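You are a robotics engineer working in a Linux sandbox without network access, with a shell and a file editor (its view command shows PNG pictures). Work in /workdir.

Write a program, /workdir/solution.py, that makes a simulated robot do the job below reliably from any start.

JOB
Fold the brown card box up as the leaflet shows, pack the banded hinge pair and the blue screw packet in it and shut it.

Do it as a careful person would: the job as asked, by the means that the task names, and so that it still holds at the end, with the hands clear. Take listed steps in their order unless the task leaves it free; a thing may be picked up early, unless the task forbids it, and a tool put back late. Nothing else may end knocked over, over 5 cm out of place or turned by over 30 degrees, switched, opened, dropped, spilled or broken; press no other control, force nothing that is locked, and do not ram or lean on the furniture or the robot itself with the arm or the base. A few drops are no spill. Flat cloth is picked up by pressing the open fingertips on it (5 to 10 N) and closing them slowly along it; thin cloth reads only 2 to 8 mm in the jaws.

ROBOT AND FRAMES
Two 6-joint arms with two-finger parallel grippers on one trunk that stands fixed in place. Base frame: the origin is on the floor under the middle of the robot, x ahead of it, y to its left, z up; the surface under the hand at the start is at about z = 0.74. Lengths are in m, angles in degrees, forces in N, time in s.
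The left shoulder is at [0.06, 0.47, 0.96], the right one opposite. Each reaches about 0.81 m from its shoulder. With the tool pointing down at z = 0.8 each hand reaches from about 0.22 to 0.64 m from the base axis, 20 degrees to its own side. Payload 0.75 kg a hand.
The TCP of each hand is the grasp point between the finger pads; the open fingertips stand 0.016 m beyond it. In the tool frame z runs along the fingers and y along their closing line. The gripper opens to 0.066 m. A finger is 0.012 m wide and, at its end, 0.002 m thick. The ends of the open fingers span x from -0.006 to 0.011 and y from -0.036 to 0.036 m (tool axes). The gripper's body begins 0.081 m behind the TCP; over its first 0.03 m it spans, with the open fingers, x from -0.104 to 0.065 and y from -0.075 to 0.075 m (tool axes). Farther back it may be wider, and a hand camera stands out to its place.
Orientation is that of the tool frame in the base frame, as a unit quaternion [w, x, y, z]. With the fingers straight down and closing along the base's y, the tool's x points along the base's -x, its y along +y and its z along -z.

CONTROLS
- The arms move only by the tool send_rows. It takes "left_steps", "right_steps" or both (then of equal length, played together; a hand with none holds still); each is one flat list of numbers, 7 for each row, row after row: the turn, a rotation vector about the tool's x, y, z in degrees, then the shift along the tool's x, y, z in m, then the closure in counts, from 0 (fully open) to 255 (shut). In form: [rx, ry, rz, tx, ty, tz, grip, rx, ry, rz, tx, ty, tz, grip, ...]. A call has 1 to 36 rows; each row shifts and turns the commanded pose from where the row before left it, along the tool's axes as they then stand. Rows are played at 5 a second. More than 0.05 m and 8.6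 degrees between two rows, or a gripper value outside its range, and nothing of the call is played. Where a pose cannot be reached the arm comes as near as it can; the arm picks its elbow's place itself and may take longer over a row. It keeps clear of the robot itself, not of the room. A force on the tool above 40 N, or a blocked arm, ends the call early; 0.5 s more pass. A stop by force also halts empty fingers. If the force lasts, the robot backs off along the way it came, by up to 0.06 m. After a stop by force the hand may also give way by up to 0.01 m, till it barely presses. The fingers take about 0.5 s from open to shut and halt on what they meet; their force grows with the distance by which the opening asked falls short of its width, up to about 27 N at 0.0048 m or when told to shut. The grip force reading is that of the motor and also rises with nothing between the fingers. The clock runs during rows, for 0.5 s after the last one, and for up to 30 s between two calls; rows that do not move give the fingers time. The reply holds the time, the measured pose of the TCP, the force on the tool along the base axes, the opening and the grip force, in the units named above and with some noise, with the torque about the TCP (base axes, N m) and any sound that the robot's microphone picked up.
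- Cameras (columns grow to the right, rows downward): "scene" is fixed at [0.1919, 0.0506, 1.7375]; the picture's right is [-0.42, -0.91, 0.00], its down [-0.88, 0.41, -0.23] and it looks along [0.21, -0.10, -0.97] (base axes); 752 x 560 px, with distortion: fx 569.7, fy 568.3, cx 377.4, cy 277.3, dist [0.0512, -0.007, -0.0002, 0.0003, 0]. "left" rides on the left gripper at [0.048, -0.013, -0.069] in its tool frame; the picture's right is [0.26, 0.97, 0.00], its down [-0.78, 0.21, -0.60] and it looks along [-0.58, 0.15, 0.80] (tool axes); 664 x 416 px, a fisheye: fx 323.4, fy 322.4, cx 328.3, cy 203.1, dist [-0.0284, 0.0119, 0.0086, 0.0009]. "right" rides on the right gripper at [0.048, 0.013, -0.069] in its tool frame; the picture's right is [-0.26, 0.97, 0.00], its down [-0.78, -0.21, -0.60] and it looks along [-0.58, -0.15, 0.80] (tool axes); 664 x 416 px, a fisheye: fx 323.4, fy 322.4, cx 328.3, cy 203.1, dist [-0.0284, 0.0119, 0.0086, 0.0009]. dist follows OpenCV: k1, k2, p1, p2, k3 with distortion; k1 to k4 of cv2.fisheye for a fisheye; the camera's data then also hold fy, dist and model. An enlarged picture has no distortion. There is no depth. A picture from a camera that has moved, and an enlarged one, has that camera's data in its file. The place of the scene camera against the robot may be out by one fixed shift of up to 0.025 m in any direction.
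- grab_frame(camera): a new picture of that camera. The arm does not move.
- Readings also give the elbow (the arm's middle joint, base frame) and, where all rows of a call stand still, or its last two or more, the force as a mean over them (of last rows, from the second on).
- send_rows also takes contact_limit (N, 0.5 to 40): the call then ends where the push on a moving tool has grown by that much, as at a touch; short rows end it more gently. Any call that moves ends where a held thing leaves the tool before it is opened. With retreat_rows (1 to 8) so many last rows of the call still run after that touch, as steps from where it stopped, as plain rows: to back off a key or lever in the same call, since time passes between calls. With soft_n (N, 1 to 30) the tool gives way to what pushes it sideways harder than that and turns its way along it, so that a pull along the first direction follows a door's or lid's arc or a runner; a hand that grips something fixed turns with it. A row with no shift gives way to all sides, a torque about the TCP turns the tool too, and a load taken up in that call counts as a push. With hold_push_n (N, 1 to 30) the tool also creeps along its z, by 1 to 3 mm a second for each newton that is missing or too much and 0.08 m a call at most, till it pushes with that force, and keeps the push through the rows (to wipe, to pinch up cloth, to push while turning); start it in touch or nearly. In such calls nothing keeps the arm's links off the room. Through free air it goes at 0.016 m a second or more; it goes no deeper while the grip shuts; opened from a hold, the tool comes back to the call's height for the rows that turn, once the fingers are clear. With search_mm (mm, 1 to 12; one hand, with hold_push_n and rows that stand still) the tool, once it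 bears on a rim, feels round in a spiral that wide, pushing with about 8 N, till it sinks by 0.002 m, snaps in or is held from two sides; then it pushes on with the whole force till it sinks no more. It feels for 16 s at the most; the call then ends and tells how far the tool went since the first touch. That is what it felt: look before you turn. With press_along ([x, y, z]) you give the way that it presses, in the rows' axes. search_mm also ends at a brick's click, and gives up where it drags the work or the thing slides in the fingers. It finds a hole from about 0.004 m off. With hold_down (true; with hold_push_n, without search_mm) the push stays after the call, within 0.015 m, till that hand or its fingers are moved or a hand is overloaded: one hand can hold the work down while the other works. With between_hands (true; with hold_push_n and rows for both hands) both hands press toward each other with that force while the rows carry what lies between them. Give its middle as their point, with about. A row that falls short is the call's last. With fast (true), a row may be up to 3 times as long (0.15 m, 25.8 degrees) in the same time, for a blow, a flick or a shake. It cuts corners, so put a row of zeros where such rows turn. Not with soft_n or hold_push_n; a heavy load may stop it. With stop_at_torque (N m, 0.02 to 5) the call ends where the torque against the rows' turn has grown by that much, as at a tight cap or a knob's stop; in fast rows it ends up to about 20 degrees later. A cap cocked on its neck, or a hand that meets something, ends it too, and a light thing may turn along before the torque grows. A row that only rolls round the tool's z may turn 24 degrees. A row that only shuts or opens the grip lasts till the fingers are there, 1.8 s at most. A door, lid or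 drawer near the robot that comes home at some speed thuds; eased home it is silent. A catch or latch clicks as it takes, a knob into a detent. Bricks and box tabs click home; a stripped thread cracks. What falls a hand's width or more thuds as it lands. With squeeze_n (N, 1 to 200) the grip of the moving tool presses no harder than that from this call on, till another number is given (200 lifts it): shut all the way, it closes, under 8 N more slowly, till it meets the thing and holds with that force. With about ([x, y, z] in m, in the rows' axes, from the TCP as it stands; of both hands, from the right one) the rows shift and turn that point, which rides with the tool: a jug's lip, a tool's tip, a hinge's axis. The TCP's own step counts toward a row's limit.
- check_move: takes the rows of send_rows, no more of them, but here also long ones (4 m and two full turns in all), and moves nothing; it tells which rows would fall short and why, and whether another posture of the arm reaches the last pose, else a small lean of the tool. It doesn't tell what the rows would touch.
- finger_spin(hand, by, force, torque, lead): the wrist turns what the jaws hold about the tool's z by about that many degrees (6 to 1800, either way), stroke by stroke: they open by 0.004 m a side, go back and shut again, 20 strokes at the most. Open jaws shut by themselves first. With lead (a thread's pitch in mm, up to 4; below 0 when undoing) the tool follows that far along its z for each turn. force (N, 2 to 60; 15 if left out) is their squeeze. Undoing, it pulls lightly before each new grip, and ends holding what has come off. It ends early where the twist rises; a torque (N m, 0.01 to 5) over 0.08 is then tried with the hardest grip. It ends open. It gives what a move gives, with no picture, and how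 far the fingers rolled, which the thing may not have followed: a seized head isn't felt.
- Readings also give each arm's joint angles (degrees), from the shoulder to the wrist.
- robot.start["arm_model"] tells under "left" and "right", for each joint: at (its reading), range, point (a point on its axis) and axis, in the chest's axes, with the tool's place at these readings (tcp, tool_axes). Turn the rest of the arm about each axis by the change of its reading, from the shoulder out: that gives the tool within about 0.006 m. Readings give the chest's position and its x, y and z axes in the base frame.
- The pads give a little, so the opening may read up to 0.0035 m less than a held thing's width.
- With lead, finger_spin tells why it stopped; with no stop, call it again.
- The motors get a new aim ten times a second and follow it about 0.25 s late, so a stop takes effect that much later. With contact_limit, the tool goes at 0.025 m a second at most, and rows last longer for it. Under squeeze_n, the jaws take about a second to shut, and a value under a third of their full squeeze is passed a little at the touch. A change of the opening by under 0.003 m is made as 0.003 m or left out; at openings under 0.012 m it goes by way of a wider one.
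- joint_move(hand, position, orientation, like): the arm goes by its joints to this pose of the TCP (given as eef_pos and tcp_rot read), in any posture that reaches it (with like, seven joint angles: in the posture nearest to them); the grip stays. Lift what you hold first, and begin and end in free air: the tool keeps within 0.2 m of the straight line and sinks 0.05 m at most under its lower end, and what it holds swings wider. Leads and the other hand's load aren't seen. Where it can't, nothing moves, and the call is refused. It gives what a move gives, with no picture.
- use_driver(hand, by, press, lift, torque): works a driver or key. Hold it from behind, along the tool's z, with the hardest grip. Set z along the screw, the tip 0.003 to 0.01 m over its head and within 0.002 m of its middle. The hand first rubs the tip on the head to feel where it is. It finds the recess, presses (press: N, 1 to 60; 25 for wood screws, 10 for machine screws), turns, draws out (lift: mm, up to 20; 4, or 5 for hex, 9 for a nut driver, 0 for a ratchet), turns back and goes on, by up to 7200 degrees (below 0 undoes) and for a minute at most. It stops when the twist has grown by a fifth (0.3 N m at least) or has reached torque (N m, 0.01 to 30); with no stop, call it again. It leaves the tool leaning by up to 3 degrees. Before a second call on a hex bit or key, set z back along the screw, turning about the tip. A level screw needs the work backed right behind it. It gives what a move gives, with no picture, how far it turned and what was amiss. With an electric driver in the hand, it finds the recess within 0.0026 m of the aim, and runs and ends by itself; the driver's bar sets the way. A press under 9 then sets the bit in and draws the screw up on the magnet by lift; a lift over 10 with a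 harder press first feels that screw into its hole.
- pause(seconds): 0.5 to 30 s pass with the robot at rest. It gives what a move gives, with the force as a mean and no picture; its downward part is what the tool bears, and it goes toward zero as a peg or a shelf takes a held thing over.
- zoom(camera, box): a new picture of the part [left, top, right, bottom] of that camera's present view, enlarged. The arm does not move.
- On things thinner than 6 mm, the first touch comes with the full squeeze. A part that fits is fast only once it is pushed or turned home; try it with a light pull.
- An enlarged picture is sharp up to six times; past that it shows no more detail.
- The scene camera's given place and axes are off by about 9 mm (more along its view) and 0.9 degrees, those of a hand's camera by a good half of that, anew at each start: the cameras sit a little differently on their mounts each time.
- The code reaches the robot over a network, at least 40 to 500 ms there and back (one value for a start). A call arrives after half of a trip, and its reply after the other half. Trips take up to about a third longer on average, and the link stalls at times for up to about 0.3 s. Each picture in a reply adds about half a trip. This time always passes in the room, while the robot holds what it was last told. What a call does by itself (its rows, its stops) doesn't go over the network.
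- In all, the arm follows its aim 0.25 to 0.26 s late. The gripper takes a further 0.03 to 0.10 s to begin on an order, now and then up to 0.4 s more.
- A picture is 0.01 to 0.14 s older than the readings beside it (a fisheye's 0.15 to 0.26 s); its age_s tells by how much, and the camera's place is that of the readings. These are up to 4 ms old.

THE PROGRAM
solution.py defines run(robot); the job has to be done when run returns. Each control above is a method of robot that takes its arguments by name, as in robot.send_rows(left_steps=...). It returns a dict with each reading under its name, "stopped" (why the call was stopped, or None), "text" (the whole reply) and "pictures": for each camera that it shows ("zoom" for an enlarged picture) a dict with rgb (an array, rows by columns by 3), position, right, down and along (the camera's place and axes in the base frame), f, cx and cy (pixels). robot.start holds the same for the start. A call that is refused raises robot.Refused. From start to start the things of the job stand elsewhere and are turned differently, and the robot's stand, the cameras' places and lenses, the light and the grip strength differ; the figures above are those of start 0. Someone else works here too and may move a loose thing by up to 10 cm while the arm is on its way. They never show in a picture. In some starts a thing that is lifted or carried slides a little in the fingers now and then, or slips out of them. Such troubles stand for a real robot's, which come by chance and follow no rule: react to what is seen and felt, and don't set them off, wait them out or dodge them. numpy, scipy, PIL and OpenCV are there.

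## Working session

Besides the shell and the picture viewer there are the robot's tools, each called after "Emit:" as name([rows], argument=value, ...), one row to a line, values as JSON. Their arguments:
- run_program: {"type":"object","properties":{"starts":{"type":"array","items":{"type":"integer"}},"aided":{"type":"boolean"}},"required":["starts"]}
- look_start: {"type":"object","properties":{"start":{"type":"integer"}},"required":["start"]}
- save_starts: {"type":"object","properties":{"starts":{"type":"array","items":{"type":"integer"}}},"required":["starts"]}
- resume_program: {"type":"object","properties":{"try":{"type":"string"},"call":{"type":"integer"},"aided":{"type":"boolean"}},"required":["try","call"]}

Start 0 reads:
t: 0.0
left_eef_pos: [0.342, 0.0928, 0.9973]
left_tcp_rot: [-0.003, 0.001, 1.0, 0.005]
left_wrist_force: [0.5, 0.3, 0.7]
left_moment: [0.0, 0.01, 0.02]
left_grip_width: 0.0659
left_gripper_force: 0.1
left_joint angles: [53.2, 23.5, 0.0, 69.3, 0.0, 88.0, 53.1]
left_elbow: [0.1639, 0.3311, 1.211]
right_eef_pos: [0.3687, -0.1965, 1.0354]
right_tcp_rot: [-0.005, -0.001, 1.0, -0.004]
right_wrist_force: [0.4, -0.6, 0.7]
right_moment: [0.0, -0.04, 0.0]
right_grip_width: 0.0659
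right_gripper_force: 0.0
right_joint angles: [41.5, 10.9, 0.0, 80.7, 0.2, 89.2, 41.4]
right_elbow: [0.1458, -0.3942, 1.2431]
chest position: [0.0, -0.0001, 0.9599]
chest axes: [[1.0, 0.0, 0.0], [0.0, 1.0, 0.0], [0.0, 0.0, 1.0]]
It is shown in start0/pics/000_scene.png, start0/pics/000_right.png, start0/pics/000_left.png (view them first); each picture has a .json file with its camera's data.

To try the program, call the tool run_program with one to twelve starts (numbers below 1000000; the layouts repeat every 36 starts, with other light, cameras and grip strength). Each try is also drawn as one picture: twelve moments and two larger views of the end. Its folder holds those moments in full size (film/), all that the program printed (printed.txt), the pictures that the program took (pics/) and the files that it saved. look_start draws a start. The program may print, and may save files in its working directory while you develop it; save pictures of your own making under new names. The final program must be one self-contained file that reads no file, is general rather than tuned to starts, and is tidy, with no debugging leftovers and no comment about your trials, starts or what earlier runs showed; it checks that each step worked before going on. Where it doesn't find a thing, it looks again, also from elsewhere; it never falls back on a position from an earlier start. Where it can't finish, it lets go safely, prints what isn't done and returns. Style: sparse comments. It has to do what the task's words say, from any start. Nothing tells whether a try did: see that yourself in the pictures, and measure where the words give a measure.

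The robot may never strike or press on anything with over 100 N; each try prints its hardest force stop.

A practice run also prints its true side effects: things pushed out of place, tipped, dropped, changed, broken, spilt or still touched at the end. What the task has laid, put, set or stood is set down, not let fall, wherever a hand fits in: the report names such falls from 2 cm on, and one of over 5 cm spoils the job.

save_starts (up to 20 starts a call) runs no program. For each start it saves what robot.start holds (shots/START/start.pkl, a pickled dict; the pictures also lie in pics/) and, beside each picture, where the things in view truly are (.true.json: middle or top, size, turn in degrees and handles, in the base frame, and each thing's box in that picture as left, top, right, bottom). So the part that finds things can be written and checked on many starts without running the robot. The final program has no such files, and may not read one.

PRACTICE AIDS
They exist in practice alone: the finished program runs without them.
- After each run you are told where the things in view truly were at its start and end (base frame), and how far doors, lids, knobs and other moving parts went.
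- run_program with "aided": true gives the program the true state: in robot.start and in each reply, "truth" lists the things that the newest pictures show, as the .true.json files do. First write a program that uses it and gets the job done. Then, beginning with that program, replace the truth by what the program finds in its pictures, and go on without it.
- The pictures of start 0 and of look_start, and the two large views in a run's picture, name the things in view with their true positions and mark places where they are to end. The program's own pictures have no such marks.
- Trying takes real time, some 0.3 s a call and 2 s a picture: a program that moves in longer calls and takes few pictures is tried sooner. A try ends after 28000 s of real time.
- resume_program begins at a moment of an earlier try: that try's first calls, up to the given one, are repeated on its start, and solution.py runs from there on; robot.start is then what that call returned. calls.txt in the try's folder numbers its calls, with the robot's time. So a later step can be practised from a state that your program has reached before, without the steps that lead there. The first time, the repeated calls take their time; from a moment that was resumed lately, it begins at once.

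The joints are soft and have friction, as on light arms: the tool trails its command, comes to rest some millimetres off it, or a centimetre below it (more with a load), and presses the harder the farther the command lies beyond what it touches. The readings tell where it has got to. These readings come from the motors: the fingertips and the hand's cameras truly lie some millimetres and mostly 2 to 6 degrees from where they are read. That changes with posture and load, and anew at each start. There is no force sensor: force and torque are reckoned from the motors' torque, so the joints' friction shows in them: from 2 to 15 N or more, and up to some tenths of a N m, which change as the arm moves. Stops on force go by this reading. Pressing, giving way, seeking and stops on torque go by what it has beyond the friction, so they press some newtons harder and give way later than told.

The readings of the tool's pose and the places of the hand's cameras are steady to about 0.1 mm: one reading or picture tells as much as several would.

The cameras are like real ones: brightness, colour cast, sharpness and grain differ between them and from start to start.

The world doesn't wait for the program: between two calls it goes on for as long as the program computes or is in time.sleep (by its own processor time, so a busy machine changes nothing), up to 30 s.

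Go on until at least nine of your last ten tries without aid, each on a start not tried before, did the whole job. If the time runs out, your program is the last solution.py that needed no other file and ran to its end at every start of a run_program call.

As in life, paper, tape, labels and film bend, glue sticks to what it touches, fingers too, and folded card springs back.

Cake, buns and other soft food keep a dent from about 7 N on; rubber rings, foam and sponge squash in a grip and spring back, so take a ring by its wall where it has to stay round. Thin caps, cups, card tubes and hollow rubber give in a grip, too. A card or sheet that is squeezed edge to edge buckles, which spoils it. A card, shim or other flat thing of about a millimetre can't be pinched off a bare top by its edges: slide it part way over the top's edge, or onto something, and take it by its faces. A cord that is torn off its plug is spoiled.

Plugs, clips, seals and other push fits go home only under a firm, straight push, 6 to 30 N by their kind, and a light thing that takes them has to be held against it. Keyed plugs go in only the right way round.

```bash
cd /workdir; ls -laR . | head -50; cat start0/pics/*.json; nproc; free -g; python3 -c "import cv2, scipy, numpy; print(cv2.__version__, scipy.__version__, numpy.__version__)"
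```

```text
.:
total 16
drwxr-xr-x  4 agent agent 4096 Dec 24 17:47 .
drwxr-xr-x 22 root  root  4096 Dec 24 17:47 ..
drwxr-xr-x  2 agent agent 4096 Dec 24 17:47 pics
drwxr-xr-x  3 agent agent 4096 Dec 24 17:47 start0

./pics:
total 8
drwxr-xr-x 2 agent agent 4096 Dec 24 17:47 .
drwxr-xr-x 4 agent agent 4096 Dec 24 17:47 ..

./start0:
total 12
drwxr-xr-x 3 agent agent 4096 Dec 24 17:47 .
drwxr-xr-x 4 agent agent 4096 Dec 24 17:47 ..
drwxr-xr-x 2 agent agent 4096 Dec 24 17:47 pics

./start0/pics:
total 1376
drwxr-xr-x 2 agent agent   4096 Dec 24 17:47 .
drwxr-xr-x 3 agent agent   4096 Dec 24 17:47 ..
-rw-r--r-- 1 agent agent    270 Jan  1  1970 000_left.json
-rw-r--r-- 1 agent agent 405199 Jan  1  1970 000_left.png
-rw-r--r-- 1 agent agent    277 Jan  1  1970 000_right.json
-rw-r--r-- 1 agent agent 446909 Jan  1  1970 000_right.png
-rw-r--r-- 1 agent agent    275 Jan  1  1970 000_scene.json
-rw-r--r-- 1 agent agent 529020 Jan  1  1970 000_scene.png
{"position": [0.2943, 0.0795, 1.0663], "right": [-0.2545, 0.967, 0.0114], "down": [0.779, 0.198, 0.595], "along": [0.5731, 0.1603, -0.8036], "f": 323.4, "cx": 328.3, "cy": 203.1, "fy": 322.4, "dist": [-0.0284, 0.0119, 0.0086, 0.0009], "model": "fisheye", "age_s": 0.243}{"position": [0.3221, -0.1829, 1.1047], "right": [0.2552, 0.9669, -0.0094], "down": [0.7813, -0.2004, 0.5912], "along": [0.5697, -0.1582, -0.8065], "f": 323.4, "cx": 328.3, "cy": 203.1, "fy": 322.4, "dist": [-0.0284, 0.0119, 0.0086, 0.0009], "model": "fisheye", "age_s": 0.159}{"position": [0.1919, 0.0506, 1.7375], "right": [-0.4177, -0.9086, 0.0], "down": [-0.8837, 0.4063, -0.2323], "along": [0.211, -0.097, -0.9727], "f": 569.7, "cx": 377.4, "cy": 277.3, "fy": 568.3, "dist": [0.0512, -0.007, -0.0002, 0.0003, 0], "model": "radial", "age_s": 0.027}2
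               total        used        free      shared  buff/cache   available
Mem:               3           0           3           0           0           3
Swap:              0           0           0
4.12.0 1.16.1 2.3.5
```

View /workdir/start0/pics/000_scene.png

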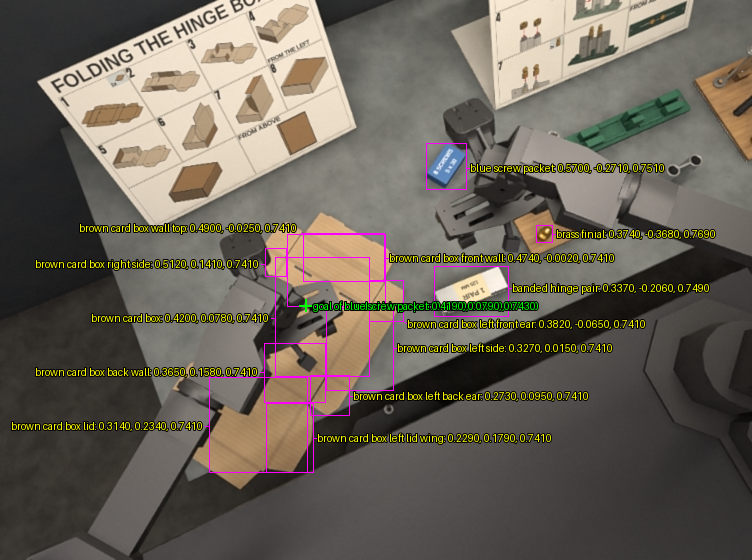

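View /workdir/start0/pics/000_right.png

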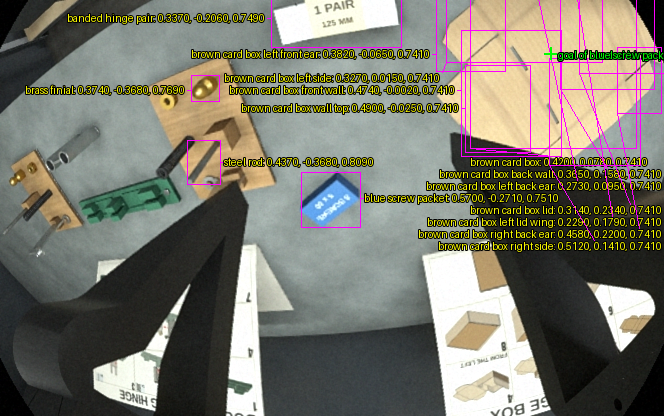

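View /workdir/start0/pics/000_left.png

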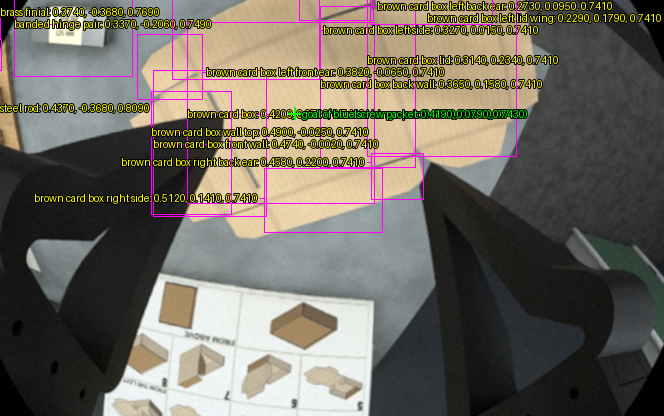

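Emit:
save_starts(starts=[0,1,2,3,4,5,6,7,8,9,10,11,12,13,14,15,16,17,18,19])

```text
shots/0: start.pkl, pics/000_scene.true.json, pics/000_right.true.json, pics/000_left.true.json
shots/1: start.pkl, pics/000_scene.true.json, pics/000_right.true.json, pics/000_left.true.json
shots/2: start.pkl, pics/000_scene.true.json, pics/000_right.true.json, pics/000_left.true.json
shots/3: start.pkl, pics/000_scene.true.json, pics/000_right.true.json, pics/000_left.true.json
shots/4: start.pkl, pics/000_scene.true.json, pics/000_right.true.json, pics/000_left.true.json
shots/5: start.pkl, pics/000_scene.true.json, pics/000_right.true.json, pics/000_left.true.json
shots/6: start.pkl, pics/000_scene.true.json, pics/000_right.true.json, pics/000_left.true.json
shots/7: start.pkl, pics/000_scene.true.json, pics/000_right.true.json, pics/000_left.true.json
shots/8: start.pkl, pics/000_scene.true.json, pics/000_right.true.json, pics/000_left.true.json
shots/9: start.pkl, pics/000_scene.true.json, pics/000_right.true.json, pics/000_left.true.json
shots/10: start.pkl, pics/000_scene.true.json, pics/000_right.true.json, pics/000_left.true.json
shots/11: start.pkl, pics/000_scene.true.json, pics/000_right.true.json, pics/000_left.true.json
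shots/12: start.pkl, pics/000_scene.true.json, pics/000_right.true.json, pics/000_left.true.json
shots/13: start.pkl, pics/000_scene.true.json, pics/000_right.true.json, pics/000_left.true.json
shots/14: start.pkl, pics/000_scene.true.json, pics/000_right.true.json, pics/000_left.true.json
shots/15: start.pkl, pics/000_scene.true.json, pics/000_right.true.json, pics/000_left.true.json
shots/16: start.pkl, pics/000_scene.true.json, pics/000_right.true.json, pics/000_left.true.json
shots/17: start.pkl, pics/000_scene.true.json, pics/000_right.true.json, pics/000_left.true.json
shots/18: start.pkl, pics/000_scene.true.json, pics/000_right.true.json, pics/000_left.true.json
shots/19: start.pkl, pics/000_scene.true.json, pics/000_right.true.json, pics/000_left.true.json
```

```bash
cd /workdir; ls -R shots/0; cat shots/0/pics/000_scene.true.json; echo; python3 -c "
import pickle
s=pickle.load(open('shots/0/start.pkl','rb'))
for k,v in s.items():
    if k=='pictures':
        for c,p in v.items(): print(c,{a:(b if a!='rgb' else b.shape) for a,b in p.items()})
    else: print(k,':',v)
"
```

```text
shots/0:
pics
start.pkl

shots/0/pics:
000_left.json
000_left.png
000_left.true.json
000_right.json
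000_right.png
000_right.true.json
000_scene.json
000_scene.png
000_scene.true.json
{"time_s": 0.0, "things": [{"name": "brown card box", "centre": [0.42, 0.078, 0.741], "size": [0.173, 0.143, 0.003], "yaw": 34.0, "tilt": 0, "foot_top_z": [0.74, 0.743], "box": [275, 257, 369, 376]}, {"name": "banded hinge pair", "centre": [0.337, -0.206, 0.749], "size": [0.123, 0.043, 0.018], "yaw": 88.0, "tilt": 0, "foot_top_z": [0.74, 0.758], "box": [434, 266, 508, 316]}, {"name": "brown card box inside", "top": [0.419, 0.079, 0.743], "size": [0.146, 0.106], "yaw": 34.0}, {"name": "blue screw packet", "centre": [0.57, -0.271, 0.751], "size": [0.072, 0.042, 0.022], "yaw": -58.0, "tilt": 0, "foot_top_z": [0.74, 0.762], "box": [426, 143, 466, 189]}, {"name": "brown card box back wall", "centre": [0.365, 0.158, 0.741], "moves": "turns", "axis": [0.83, 0.56, 0.0], "pivot": [0.379, 0.137, 0.741], "now": -0.0, "shut_open": [90.0, 0.0], "box": [264, 343, 325, 402]}, {"name": "brown card box left back ear", "centre": [0.273, 0.095, 0.741], "handles": [[0.269, 0.118, 0.741]], "moves": "turns", "axis": [0.83, 0.56, 0.0], "pivot": [0.288, 0.071, 0.741], "now": 0.0, "shut_open": [90.0, 0.0], "box": [310, 375, 349, 415]}, {"name": "brown card box left side", "centre": [0.327, 0.015, 0.741], "moves": "turns", "axis": [-0.56, 0.83, 0.0], "pivot": [0.348, 0.029, 0.741], "now": 0.0, "shut_open": [90.0, 0.0], "box": [326, 308, 393, 390]}, {"name": "steel rod", "centre": [0.437, -0.368, 0.809], "size": [0.008, 0.008, 0.118], "yaw": -90.0, "tilt": 0, "foot_top_z": [0.75, 0.868]}, {"name": "brown card box lid", "centre": [0.314, 0.234, 0.741], "moves": "turns", "axis": [0.83, 0.56, 0.0], "pivot": [0.351, 0.178, 0.741], "now": -0.0, "shut_open": [90.0, 0.0], "box": [209, 377, 307, 472]}, {"name": "brown card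 box left lid wing", "centre": [0.229, 0.179, 0.741], "handles": [[0.209, 0.181, 0.741]], "moves": "turns", "axis": [-0.56, 0.83, 0.0], "pivot": [0.246, 0.188, 0.741], "now": 0.0, "shut_open": [90.0, 0.0], "box": [266, 403, 313, 472]}, {"name": "brown card box front wall", "centre": [0.474, -0.002, 0.741], "moves": "turns", "axis": [-0.83, -0.56, 0.0], "pivot": [0.46, 0.019, 0.741], "now": -0.0, "shut_open": [90.0, 0.0], "box": [287, 234, 385, 306]}, {"name": "brown card box right back ear", "centre": [0.458, 0.22, 0.741], "handles": [[0.442, 0.236, 0.741]], "moves": "turns", "axis": [0.83, 0.56, 0.0], "pivot": [0.474, 0.198, 0.741], "now": 0.0, "shut_open": [90.0, 0.0]}, {"name": "brown card box left front ear", "centre": [0.382, -0.065, 0.741], "handles": [[0.403, -0.078, 0.741]], "moves": "turns", "axis": [-0.83, -0.56, 0.0], "pivot": [0.365, -0.042, 0.741], "now": -0.0, "shut_open": [90.0, 0.0], "box": [369, 280, 403, 321]}, {"name": "brown card box right side", "centre": [0.512, 0.141, 0.741], "moves": "turns", "axis": [0.56, -0.83, 0.0], "pivot": [0.491, 0.127, 0.741], "now": -0.0, "shut_open": [90.0, 0.0], "box": [265, 248, 286, 276]}, {"name": "brass finial", "centre": [0.374, -0.368, 0.769], "size": [0.022, 0.022, 0.038], "yaw": -90.0, "tilt": 0, "foot_top_z": [0.75, 0.788], "box": [536, 225, 552, 242]}, {"name": "brown card box wall top", "centre": [0.49, -0.025, 0.741], "moves": "turns", "axis": [-0.83, -0.56, 0.0], "pivot": [0.488, -0.023, 0.741], "now": -0.0, "shut_open": [90.0, 0.0], "box": [303, 233, 384, 281]}]}
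stopped : None
text : t: 0.0
left_eef_pos: [0.342, 0.0928, 0.9973]
left_tcp_rot: [-0.003, 0.001, 1.0, 0.005]
left_wrist_force: [0.5, 0.3, 0.7]
left_moment: [0.0, 0.01, 0.02]
left_grip_width: 0.0659
left_gripper_force: 0.1
left_joint angles: [53.2, 23.5, 0.0, 69.3, 0.0, 88.0, 53.1]
left_elbow: [0.1639, 0.3311, 1.211]
right_eef_pos: [0.3687, -0.1965, 1.0354]
right_tcp_rot: [-0.005, -0.001, 1.0, -0.004]
right_wrist_force: [0.4, -0.6, 0.7]
right_moment: [0.0, -0.04, 0.0]
right_grip_width: 0.0659
right_gripper_force: 0.0
right_joint angles: [41.5, 10.9, 0.0, 80.7, 0.2, 89.2, 41.4]
right_elbow: [0.1458, -0.3942, 1.2431]
chest position: [0.0, -0.0001, 0.9599]
chest axes: [[1.0, 0.0, 0.0], [0.0, 1.0, 0.0], [0.0, 0.0, 1.0]]
t : 0.0
left_eef_pos : [0.342, 0.0928, 0.9973]
left_tcp_rot : [-0.003, 0.001, 1.0, 0.005]
left_wrist_force : [0.5, 0.3, 0.7]
left_moment : [0.0, 0.01, 0.02]
left_grip_width : 0.0659
left_gripper_force : 0.1
left_joint angles : [53.2, 23.5, 0.0, 69.3, 0.0, 88.0, 53.1]
left_elbow : [0.1639, 0.3311, 1.211]
right_eef_pos : [0.3687, -0.1965, 1.0354]
right_tcp_rot : [-0.005, -0.001, 1.0, -0.004]
right_wrist_force : [0.4, -0.6, 0.7]
right_moment : [0.0, -0.04, 0.0]
right_grip_width : 0.0659
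right_gripper_force : 0.0
right_joint angles : [41.5, 10.9, 0.0, 80.7, 0.2, 89.2, 41.4]
right_elbow : [0.1458, -0.3942, 1.2431]
chest position : [0.0, -0.0001, 0.9599]
chest axes : [[1.0, 0.0, 0.0], [0.0, 1.0, 0.0], [0.0, 0.0, 1.0]]
scene {'position': array([0.1919, 0.0506, 1.7375]), 'right': array([-0.4177, -0.9086,  0.    ]), 'down': array([-0.8837,  0.4063, -0.2323]), 'along': array([ 0.211 , -0.097 , -0.9727]), 'f': 569.7, 'cx': 377.4, 'cy': 277.3, 'fy': 568.3, 'dist': array([ 0.0512, -0.007 , -0.0002,  0.0003,  0.    ]), 'model': 'radial', 'age_s': 0.027, 'rgb': (560, 752, 3)}
right {'position': array([ 0.3221, -0.1829,  1.1047]), 'right': array([ 0.2552,  0.9669, -0.0094]), 'down': array([ 0.7813, -0.2004,  0.5912]), 'along': array([ 0.5697, -0.1582, -0.8065]), 'f': 323.4, 'cx': 328.3, 'cy': 203.1, 'fy': 322.4, 'dist': array([-0.0284,  0.0119,  0.0086,  0.0009]), 'model': 'fisheye', 'age_s': 0.159, 'rgb': (416, 664, 3)}
left {'position': array([0.2943, 0.0795, 1.0663]), 'right': array([-0.2545,  0.967 ,  0.0114]), 'down': array([0.779, 0.198, 0.595]), 'along': array([ 0.5731,  0.1603, -0.8036]), 'f': 323.4, 'cx': 328.3, 'cy': 203.1, 'fy': 322.4, 'dist': array([-0.0284,  0.0119,  0.0086,  0.0009]), 'model': 'fisheye', 'age_s': 0.243, 'rgb': (416, 664, 3)}
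arm_model : {'left': {'at': [53.24, 23.47, 0.01, 69.3, -0.02, 88.02, 53.13], 'range': [[-175.0, 175.0], [-104.0, 70.0], [0.0, 0.0], [2.0, 178.0], [-175.0, 175.0], [-105.0, 126.0], [-175.0, 175.0]], 'point': [[0.06, 0.47, -0.048], [0.06, 0.47, 0.0], [0.06, 0.47, 0.0], [0.1642, 0.3305, 0.2515], [0.2838, 0.1705, 0.2418], [0.3435, 0.0905, 0.237], [0.3427, 0.0917, 0.1322]], 'axis': [[0.0, 0.0, -1.0], [0.8011, 0.5985, 0.0], [0.0, 0.0, 0.0], [0.8011, 0.5985, 0.0], [-0.5978, 0.8002, 0.0483], [0.8011, 0.5985, 0.0003], [0.008, -0.0112, 0.9999]], 'slides': [False, False, False, False, False, False, False], 'tcp': [0.342, 0.0927, 0.0373], 'tool_axes': [[-1.0, 0.001, 0.0072], [0.0011, 0.9999, 0.0112], [-0.0072, 0.0112, -0.9999]]}, 'right': {'at': [41.48, 10.89, 0.0, 80.68, 0.15, 89.18, 41.36], 'range': [[-175.0, 175.0], [-104.0, 70.0], [0.0, 0.0], [2.0, 178.0], [-175.0, 175.0], [-105.0, 126.0], [-175.0, 175.0]], 'point': [[0.06, -0.47, -0.0481], [0.06, -0.47, 0.0], [0.06, -0.47, 0.0], [0.1463, -0.3937, 0.2833], [0.2961, -0.2613, 0.2778], [0.371, -0.1951, 0.2751], [0.3697, -0.1958, 0.1704]], 'axis': [[0.0, 0.0, 1.0], [-0.6623, 0.7492, 0.0], [0.0, 0.0, 0.0], [-0.6623, 0.7492, 0.0], [0.7489, 0.6621, -0.0275], [-0.6623, 0.7493, 0.0027], [-0.0117, -0.0068, -0.9999]], 'slides': [False, False, False, False, False, False, False], 'tcp': [0.3687, -0.1964, 0.0754], 'tool_axes': [[-0.9999, -0.0012, 0.0109], [-0.0013, 1.0, -0.0067], [-0.0109, -0.0068, -0.9999]]}}
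```

```bash
cd /workdir; python3 -c "
import cv2,numpy as np
ims=[cv2.imread(f'shots/{i}/pics/000_scene.png') for i in range(20)]
for k in range(0,20,4):
    cv2.imwrite(f'/tmp/m{k//4}.png',np.vstack([np.hstack(ims[k:k+2]),np.hstack(ims[k+2:k+4])]))
"
python3 - <<'E'
import json,glob
for i in range(20):
    T={}
    for c in ['scene','left','right']:
        for t in json.load(open(f'/workdir/shots/{i}/pics/000_{c}.true.json'))['things']:
            T[t['name']]=t
    print(i,[ (n[:12],T[n].get('centre'),T[n].get('yaw'),T[n].get('size')) for n in ['brown card box','banded hinge pair','blue screw packet'] if n in T])
E
```

```text
0 [('brown card b', [0.42, 0.078, 0.741], 34.0, [0.173, 0.143, 0.003]), ('banded hinge', [0.337, -0.206, 0.749], 88.0, [0.123, 0.043, 0.018]), ('blue screw p', [0.57, -0.271, 0.751], -58.0, [0.072, 0.042, 0.022])]
1 [('brown card b', [0.356, 0.138, 0.741], -1.0, [0.173, 0.143, 0.003]), ('banded hinge', [0.424, -0.186, 0.749], 54.0, [0.123, 0.043, 0.018]), ('blue screw p', [0.598, -0.18, 0.751], -124.0, [0.072, 0.042, 0.022])]
2 [('brown card b', [0.414, 0.135, 0.741], -18.0, [0.173, 0.143, 0.003]), ('banded hinge', [0.32, -0.122, 0.749], 89.0, [0.123, 0.043, 0.018]), ('blue screw p', [0.493, -0.133, 0.751], -73.0, [0.072, 0.042, 0.022])]
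3 [('brown card b', [0.46, 0.097, 0.741], -1.0, [0.173, 0.143, 0.003]), ('banded hinge', [0.392, -0.164, 0.749], -118.0, [0.123, 0.043, 0.018]), ('blue screw p', [0.638, -0.119, 0.751], -139.0, [0.072, 0.042, 0.022])]
4 [('brown card b', [0.399, 0.074, 0.741], -29.0, [0.173, 0.143, 0.003]), ('banded hinge', [0.414, -0.262, 0.749], 3.0, [0.123, 0.043, 0.018]), ('blue screw p', [0.551, -0.263, 0.751], 120.0, [0.072, 0.042, 0.022])]
5 [('brown card b', [0.373, 0.156, 0.741], 178.0, [0.173, 0.143, 0.003]), ('banded hinge', [0.381, -0.181, 0.749], -20.0, [0.123, 0.043, 0.018]), ('blue screw p', [0.592, -0.145, 0.751], 168.0, [0.072, 0.042, 0.022])]
6 [('brown card b', [0.42, 0.12, 0.741], 17.0, [0.173, 0.143, 0.003]), ('banded hinge', [0.351, -0.124, 0.749], -56.0, [0.123, 0.043, 0.018]), ('blue screw p', [0.513, -0.167, 0.751], -28.0, [0.072, 0.042, 0.022])]
7 [('brown card b', [0.457, 0.163, 0.741], -22.0, [0.173, 0.143, 0.003]), ('banded hinge', [0.349, -0.047, 0.749], 18.0, [0.123, 0.043, 0.018]), ('blue screw p', [0.628, -0.122, 0.751], 10.0, [0.072, 0.042, 0.022])]
8 [('brown card b', [0.319, 0.019, 0.741], -8.0, [0.173, 0.143, 0.003]), ('banded hinge', [0.394, -0.216, 0.749], -168.0, [0.123, 0.043, 0.018]), ('blue screw p', [0.519, -0.212, 0.751], -133.0, [0.072, 0.042, 0.022])]
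9 [('brown card b', [0.46, 0.148, 0.741], 1.0, [0.173, 0.143, 0.003]), ('banded hinge', [0.435, -0.114, 0.749], -27.0, [0.123, 0.043, 0.018]), ('blue screw p', [0.628, -0.076, 0.751], 147.0, [0.072, 0.042, 0.022])]
10 [('brown card b', [0.377, 0.126, 0.741], 35.0, [0.173, 0.143, 0.003]), ('banded hinge', [0.355, -0.17, 0.749], -168.0, [0.123, 0.043, 0.018]), ('blue screw p', [0.566, -0.101, 0.751], -95.0, [0.072, 0.042, 0.022])]
11 [('brown card b', [0.434, 0.248, 0.741], -7.0, [0.173, 0.143, 0.003]), ('banded hinge', [0.369, -0.03, 0.749], 105.0, [0.123, 0.043, 0.018]), ('blue screw p', [0.584, -0.062, 0.751], 91.0, [0.072, 0.042, 0.022])]
12 [('brown card b', [0.415, 0.127, 0.741], -16.0, [0.173, 0.143, 0.003]), ('banded hinge', [0.39, -0.151, 0.749], -18.0, [0.123, 0.043, 0.018]), ('blue screw p', [0.606, 0.037, 0.751], -93.0, [0.072, 0.042, 0.022])]
13 [('brown card b', [0.467, 0.168, 0.741], 9.0, [0.173, 0.143, 0.003]), ('banded hinge', [0.533, -0.1, 0.749], 168.0, [0.123, 0.043, 0.018]), ('blue screw p', [0.326, -0.044, 0.751], -24.0, [0.072, 0.042, 0.022])]
14 [('brown card b', [0.339, 0.077, 0.741], -22.0, [0.173, 0.143, 0.003]), ('banded hinge', [0.419, -0.179, 0.749], 103.0, [0.123, 0.043, 0.018]), ('blue screw p', [0.572, -0.223, 0.751], 31.0, [0.072, 0.042, 0.022])]
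15 [('brown card b', [0.374, 0.244, 0.741], -3.0, [0.173, 0.143, 0.003]), ('banded hinge', [0.344, 0.003, 0.749], 23.0, [0.123, 0.043, 0.018]), ('blue screw p', [0.561, -0.028, 0.751], 42.0, [0.072, 0.042, 0.022])]
16 [('brown card b', [0.363, 0.079, 0.741], -18.0, [0.173, 0.143, 0.003]), ('banded hinge', [0.31, -0.248, 0.749], -41.0, [0.123, 0.043, 0.018]), ('blue screw p', [0.527, -0.177, 0.751], 176.0, [0.072, 0.042, 0.022])]
17 [('brown card b', [0.405, 0.206, 0.741], -26.0, [0.173, 0.143, 0.003]), ('banded hinge', [0.386, -0.088, 0.749], 73.0, [0.123, 0.043, 0.018]), ('blue screw p', [0.526, -0.08, 0.751], 53.0, [0.072, 0.042, 0.022])]
18 [('brown card b', [0.382, 0.123, 0.741], -17.0, [0.173, 0.143, 0.003]), ('banded hinge', [0.33, -0.173, 0.749], 67.0, [0.123, 0.043, 0.018]), ('blue screw p', [0.52, -0.214, 0.751], -148.0, [0.072, 0.042, 0.022])]
19 [('brown card b', [0.536, 0.226, 0.741], -4.0, [0.173, 0.143, 0.003]), ('banded hinge', [0.43, -0.019, 0.749], 8.0, [0.123, 0.043, 0.018]), ('blue screw p', [0.555, -0.139, 0.751], 4.0, [0.072, 0.042, 0.022])]
```

View /tmp/m0.png

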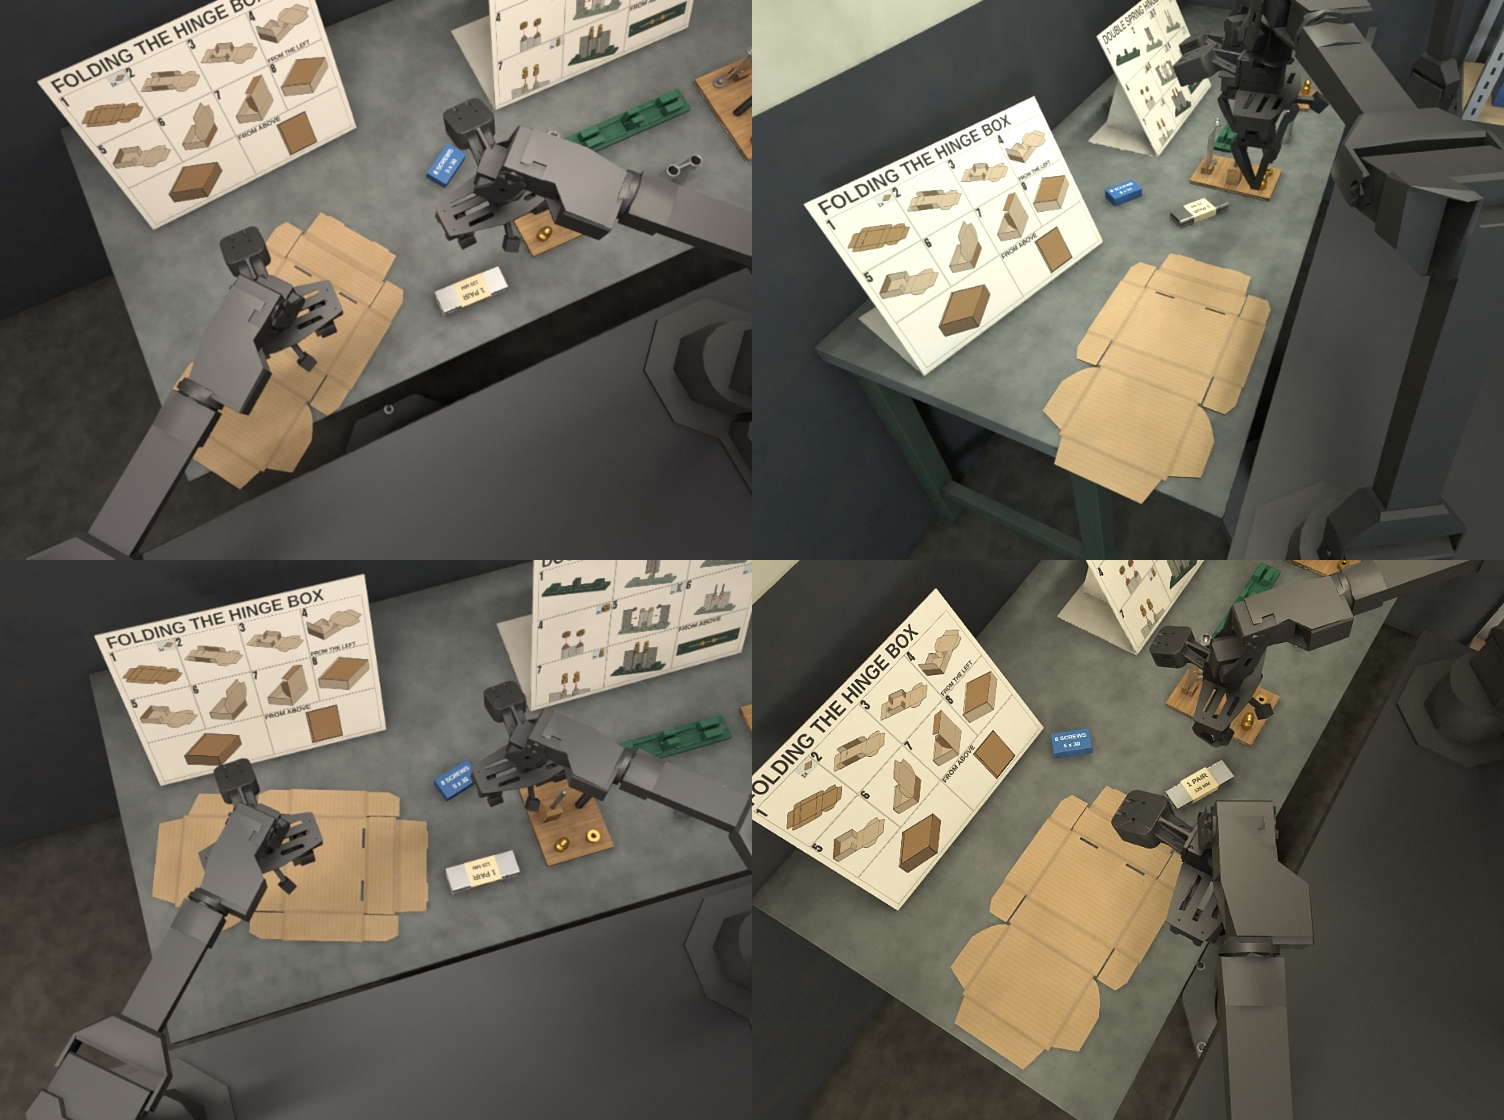

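View /tmp/m1.png

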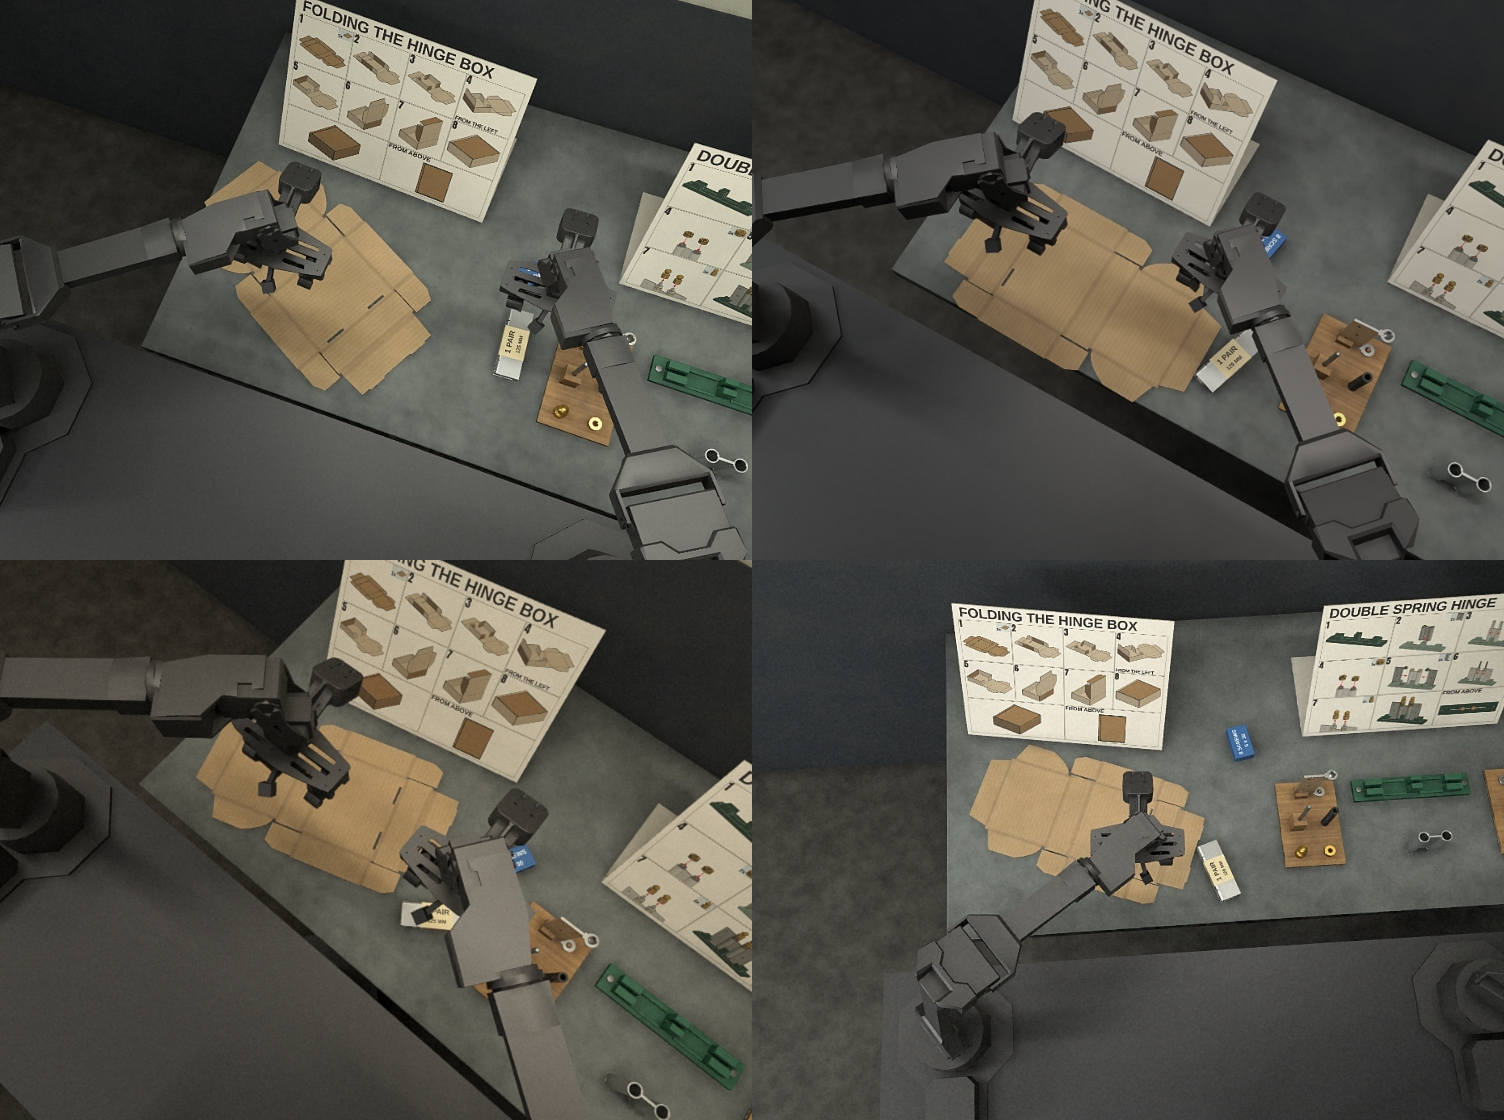

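Emit:
save_starts(starts=[20,21,22,23,24,25,26,27,28,29,30,31,32,33,34,35])

```text
shots/20: start.pkl, pics/000_scene.true.json, pics/000_right.true.json, pics/000_left.true.json
shots/21: start.pkl, pics/000_scene.true.json, pics/000_right.true.json, pics/000_left.true.json
shots/22: start.pkl, pics/000_scene.true.json, pics/000_right.true.json, pics/000_left.true.json
shots/23: start.pkl, pics/000_scene.true.json, pics/000_right.true.json, pics/000_left.true.json
shots/24: start.pkl, pics/000_scene.true.json, pics/000_right.true.json, pics/000_left.true.json
shots/25: start.pkl, pics/000_scene.true.json, pics/000_right.true.json, pics/000_left.true.json
shots/26: start.pkl, pics/000_scene.true.json, pics/000_right.true.json, pics/000_left.true.json
shots/27: start.pkl, pics/000_scene.true.json, pics/000_right.true.json, pics/000_left.true.json
shots/28: start.pkl, pics/000_scene.true.json, pics/000_right.true.json, pics/000_left.true.json
shots/29: start.pkl, pics/000_scene.true.json, pics/000_right.true.json, pics/000_left.true.json
shots/30: start.pkl, pics/000_scene.true.json, pics/000_right.true.json, pics/000_left.true.json
shots/31: start.pkl, pics/000_scene.true.json, pics/000_right.true.json, pics/000_left.true.json
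shots/32: start.pkl, pics/000_scene.true.json, pics/000_right.true.json, pics/000_left.true.json
shots/33: start.pkl, pics/000_scene.true.json, pics/000_right.true.json, pics/000_left.true.json
shots/34: start.pkl, pics/000_scene.true.json, pics/000_right.true.json, pics/000_left.true.json
shots/35: start.pkl, pics/000_scene.true.json, pics/000_right.true.json, pics/000_left.true.json
```

```bash
cd /workdir; cat > solution.py <<'E'
import cv2
def run(robot):
    for i,b in enumerate([[40,90,360,380],[70,200,170,310],[130,160,230,260],[200,110,300,210],[110,250,290,350],[170,200,290,290],[240,120,330,230],[280,290,540,510]]):
        r=robot.zoom(camera='scene',box=b)
        p=r['pictures']['zoom']
        print({k:(v if k!='rgb' else v.shape) for k,v in p.items()})
    print(r['text'])
    print([m for m in dir(robot) if not m.startswith('_')])
E
```

```text
(no output)
```

Emit:
run_program(starts=[1], aided=true)

```text
start 1: the program ran to its end; ended at 3 s after 8 calls; force stops 0; side effects: none; picture: runs/003_start1/film.png
truly, at the start (base frame, m): brown card box middle [0.356, 0.138, 0.741], turned -1.0 degrees; banded hinge pair middle [0.424, -0.186, 0.749], turned 54.0 degrees; brown card box inside top [0.356, 0.14, 0.743], turned -1.0 degrees; blue screw packet middle [0.598, -0.18, 0.751], turned -124.0 degrees; steel rod middle [0.387, -0.318, 0.809], turned -90.0 degrees; brass finial middle [0.324, -0.318, 0.769], turned -90.0 degrees; lugged wing middle [0.455, -0.354, 0.805], turned 90.0 degrees; black coil spring middle [0.387, -0.378, 0.791], turned -90.0 degrees; parts board middle [0.389, -0.348, 0.765], turned -90.0 degrees; brass tension collar middle [0.324, -0.378, 0.755], turned -90.0 degrees; brown card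 box inner wall middle [0.354, -0.015, 0.741], turned to -0.0 degrees (shut 90.0, open 0.0); brown card box wall top middle [0.354, 0.013, 0.741], turned to -0.0 degrees (shut 90.0, open 0.0); brown card box front wall middle [0.355, 0.041, 0.741], turned to -0.0 degrees (shut 90.0, open 0.0); brown card box left side middle [0.245, 0.14, 0.741], turned to -0.0 degrees (shut 90.0, open 0.0); brown card box left front ear middle [0.243, 0.042, 0.741], turned to -0.0 degrees (shut 90.0, open 0.0); brown card box right front ear middle [0.466, 0.039, 0.741], turned to -0.0 degrees (shut 90.0, open 0.0)
truly, at the end (base frame, m): brown card box middle [0.356, 0.138, 0.741], turned -1.0 degrees; banded hinge pair middle [0.424, -0.186, 0.749], turned 54.0 degrees; brown card box inside top [0.356, 0.14, 0.743], turned -1.0 degrees; blue screw packet middle [0.598, -0.18, 0.751], turned -124.0 degrees; steel rod middle [0.387, -0.318, 0.809], turned -90.0 degrees; brass finial middle [0.324, -0.318, 0.769], turned -90.0 degrees; lugged wing middle [0.455, -0.354, 0.805], turned 90.0 degrees; black coil spring middle [0.387, -0.378, 0.791], turned -90.0 degrees; parts board middle [0.389, -0.348, 0.765], turned -90.0 degrees; brass tension collar middle [0.324, -0.378, 0.755], turned -90.0 degrees; brown card box inner wall middle [0.354, -0.015, 0.741], turned to -0.0 degrees (shut 90.0, open 0.0); brown card box wall top middle [0.354, 0.013, 0.741], turned to -0.0 degrees (shut 90.0, open 0.0); brown card box front wall middle [0.355, 0.041, 0.741], turned to -0.0 degrees (shut 90.0, open 0.0); brown card box left side middle [0.245, 0.14, 0.741], turned to -0.0 degrees (shut 90.0, open 0.0); brown card box left front ear middle [0.243, 0.042, 0.741], turned to -0.0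 degrees (shut 90.0, open 0.0); brown card box right front ear middle [0.466, 0.039, 0.741], turned to -0.0 degrees (shut 90.0, open 0.0)
truly, parts that move: brown card box inner wall turns from 90 (shut) to 0 (open) degrees: -0 at the start, -0 to -0 on the way, -0 at the end; brown card box wall top turns from 90 (shut) to 0 (open) degrees: -0 at the start, -0 to -0 on the way, -0 at the end; brown card box front wall turns from 90 (shut) to 0 (open) degrees: -0 at the start, -0 to -0 on the way, -0 at the end; brown card box left side turns from 90 (shut) to 0 (open) degrees: -0 at the start, -0 to -0 on the way, -0 at the end; brown card box left front ear turns from 90 (shut) to 0 (open) degrees: -0 at the start, -0 to -0 on the way, -0 at the end; brown card box right front ear turns from 90 (shut) to 0 (open) degrees: -0 at the start, -0 to -0 on the way, -0 at the end
{'position': array([0.17  , 0.7131, 1.4404]), 'right': array([-0.9126, -0.4089,  0.    ]), 'down': array([-0.2837,  0.6333, -0.72  ]), 'along': array([ 0.2944, -0.6571, -0.694 ]), 'f': 1033.8, 'cx': 713.7, 'cy': 361.5, 'age_s': 0.044, 'rgb': (561, 752, 3)}
{'position': array([0.17  , 0.7131, 1.4404]), 'right': array([-0.9126, -0.4089,  0.    ]), 'down': array([-0.2837,  0.6333, -0.72  ]), 'along': array([ 0.2944, -0.6571, -0.694 ]), 'f': 2734.0, 'cx': 1679.2, 'cy': 393.8, 'age_s': 0.05, 'rgb': (561, 752, 3)}
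{'position': array([0.17  , 0.7131, 1.4404]), 'right': array([-0.9126, -0.4089,  0.    ]), 'down': array([-0.2837,  0.6333, -0.72  ]), 'along': array([ 0.2944, -0.6571, -0.694 ]), 'f': 2998.8, 'cx': 1476.4, 'cy': 657.2, 'age_s': 0.02, 'rgb': (561, 752, 3)}
{'position': array([0.17  , 0.7131, 1.4404]), 'right': array([-0.9126, -0.4089,  0.    ]), 'down': array([-0.2837,  0.6333, -0.72  ]), 'along': array([ 0.2944, -0.6571, -0.694 ]), 'f': 3001.1, 'cx': 1088.7, 'cy': 937.9, 'age_s': 0.023, 'rgb': (561, 752, 3)}
{'position': array([0.17  , 0.7131, 1.4404]), 'right': array([-0.9126, -0.4089,  0.    ]), 'down': array([-0.2837,  0.6333, -0.72  ]), 'along': array([ 0.2944, -0.6571, -0.694 ]), 'f': 2265.1, 'cx': 1122.3, 'cy': 183.9, 'age_s': 0.046, 'rgb': (561, 752, 3)}
{'position': array([0.17  , 0.7131, 1.4404]), 'right': array([-0.9126, -0.4089,  0.    ]), 'down': array([-0.2837,  0.6333, -0.72  ]), 'along': array([ 0.2944, -0.6571, -0.694 ]), 'f': 3323.1, 'cx': 1289.2, 'cy': 481.7, 'age_s': 0.029, 'rgb': (561, 752, 3)}
{'position': array([0.17  , 0.7131, 1.4404]), 'right': array([-0.9126, -0.4089,  0.    ]), 'down': array([-0.2837,  0.6333, -0.72  ]), 'along': array([ 0.2944, -0.6571, -0.694 ]), 'f': 2726.2, 'cx': 846.4, 'cy': 802.2, 'age_s': 0.032, 'rgb': (561, 752, 3)}
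{'position': array([0.17  , 0.7131, 1.4404]), 'right': array([-0.9126, -0.4089,  0.    ]), 'down': array([-0.2837,  0.6333, -0.72  ]), 'along': array([ 0.2944, -0.6571, -0.694 ]), 'f': 1369.1, 'cx': 293.1, 'cy': -32.7, 'age_s': 0.049, 'rgb': (561, 752, 3)}
2.57 times; it has an f, cx and cy of its own
['Refused', 'start']
```

```bash
cd /workdir; ls -R runs/003_start1; cat runs/003_start1/calls.txt; python3 -c "
import cv2,numpy as np,glob
f=sorted(glob.glob('runs/003_start1/pics/*zoom*.png'))
ims=[cv2.imread(x) for x in f]
cv2.imwrite('/tmp/a.png',np.vstack([np.hstack(ims[0:2]),np.hstack(ims[2:4])]))
cv2.imwrite('/tmp/b.png',np.vstack([np.hstack(ims[4:6]),np.hstack(ims[6:8])]))
"
```

```text
runs/003_start1:
calls.txt
film
film.png
pics
printed.txt
solution.py

runs/003_start1/film:
00_0s.png
01_0s.png
02_0s.png
03_0s.png
04_0s.png
05_0s.png
06_3s.png
07_3s.png
08_3s.png
09_3s.png
10_3s.png
11_3s.png

runs/003_start1/pics:
000_left.json
000_left.png
000_right.json
000_right.png
000_scene.json
000_scene.png
001_zoom.json
001_zoom.png
002_zoom.json
002_zoom.png
003_zoom.json
003_zoom.png
004_zoom.json
004_zoom.png
005_zoom.json
005_zoom.png
006_zoom.json
006_zoom.png
007_zoom.json
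007_zoom.png
008_zoom.json
008_zoom.png
1 0.2 s zoom
2 0.5 s zoom
3 0.9 s zoom
4 1.2 s zoom
5 1.6 s zoom
6 2.0 s zoom
7 2.4 s zoom
8 2.7 s zoom
```

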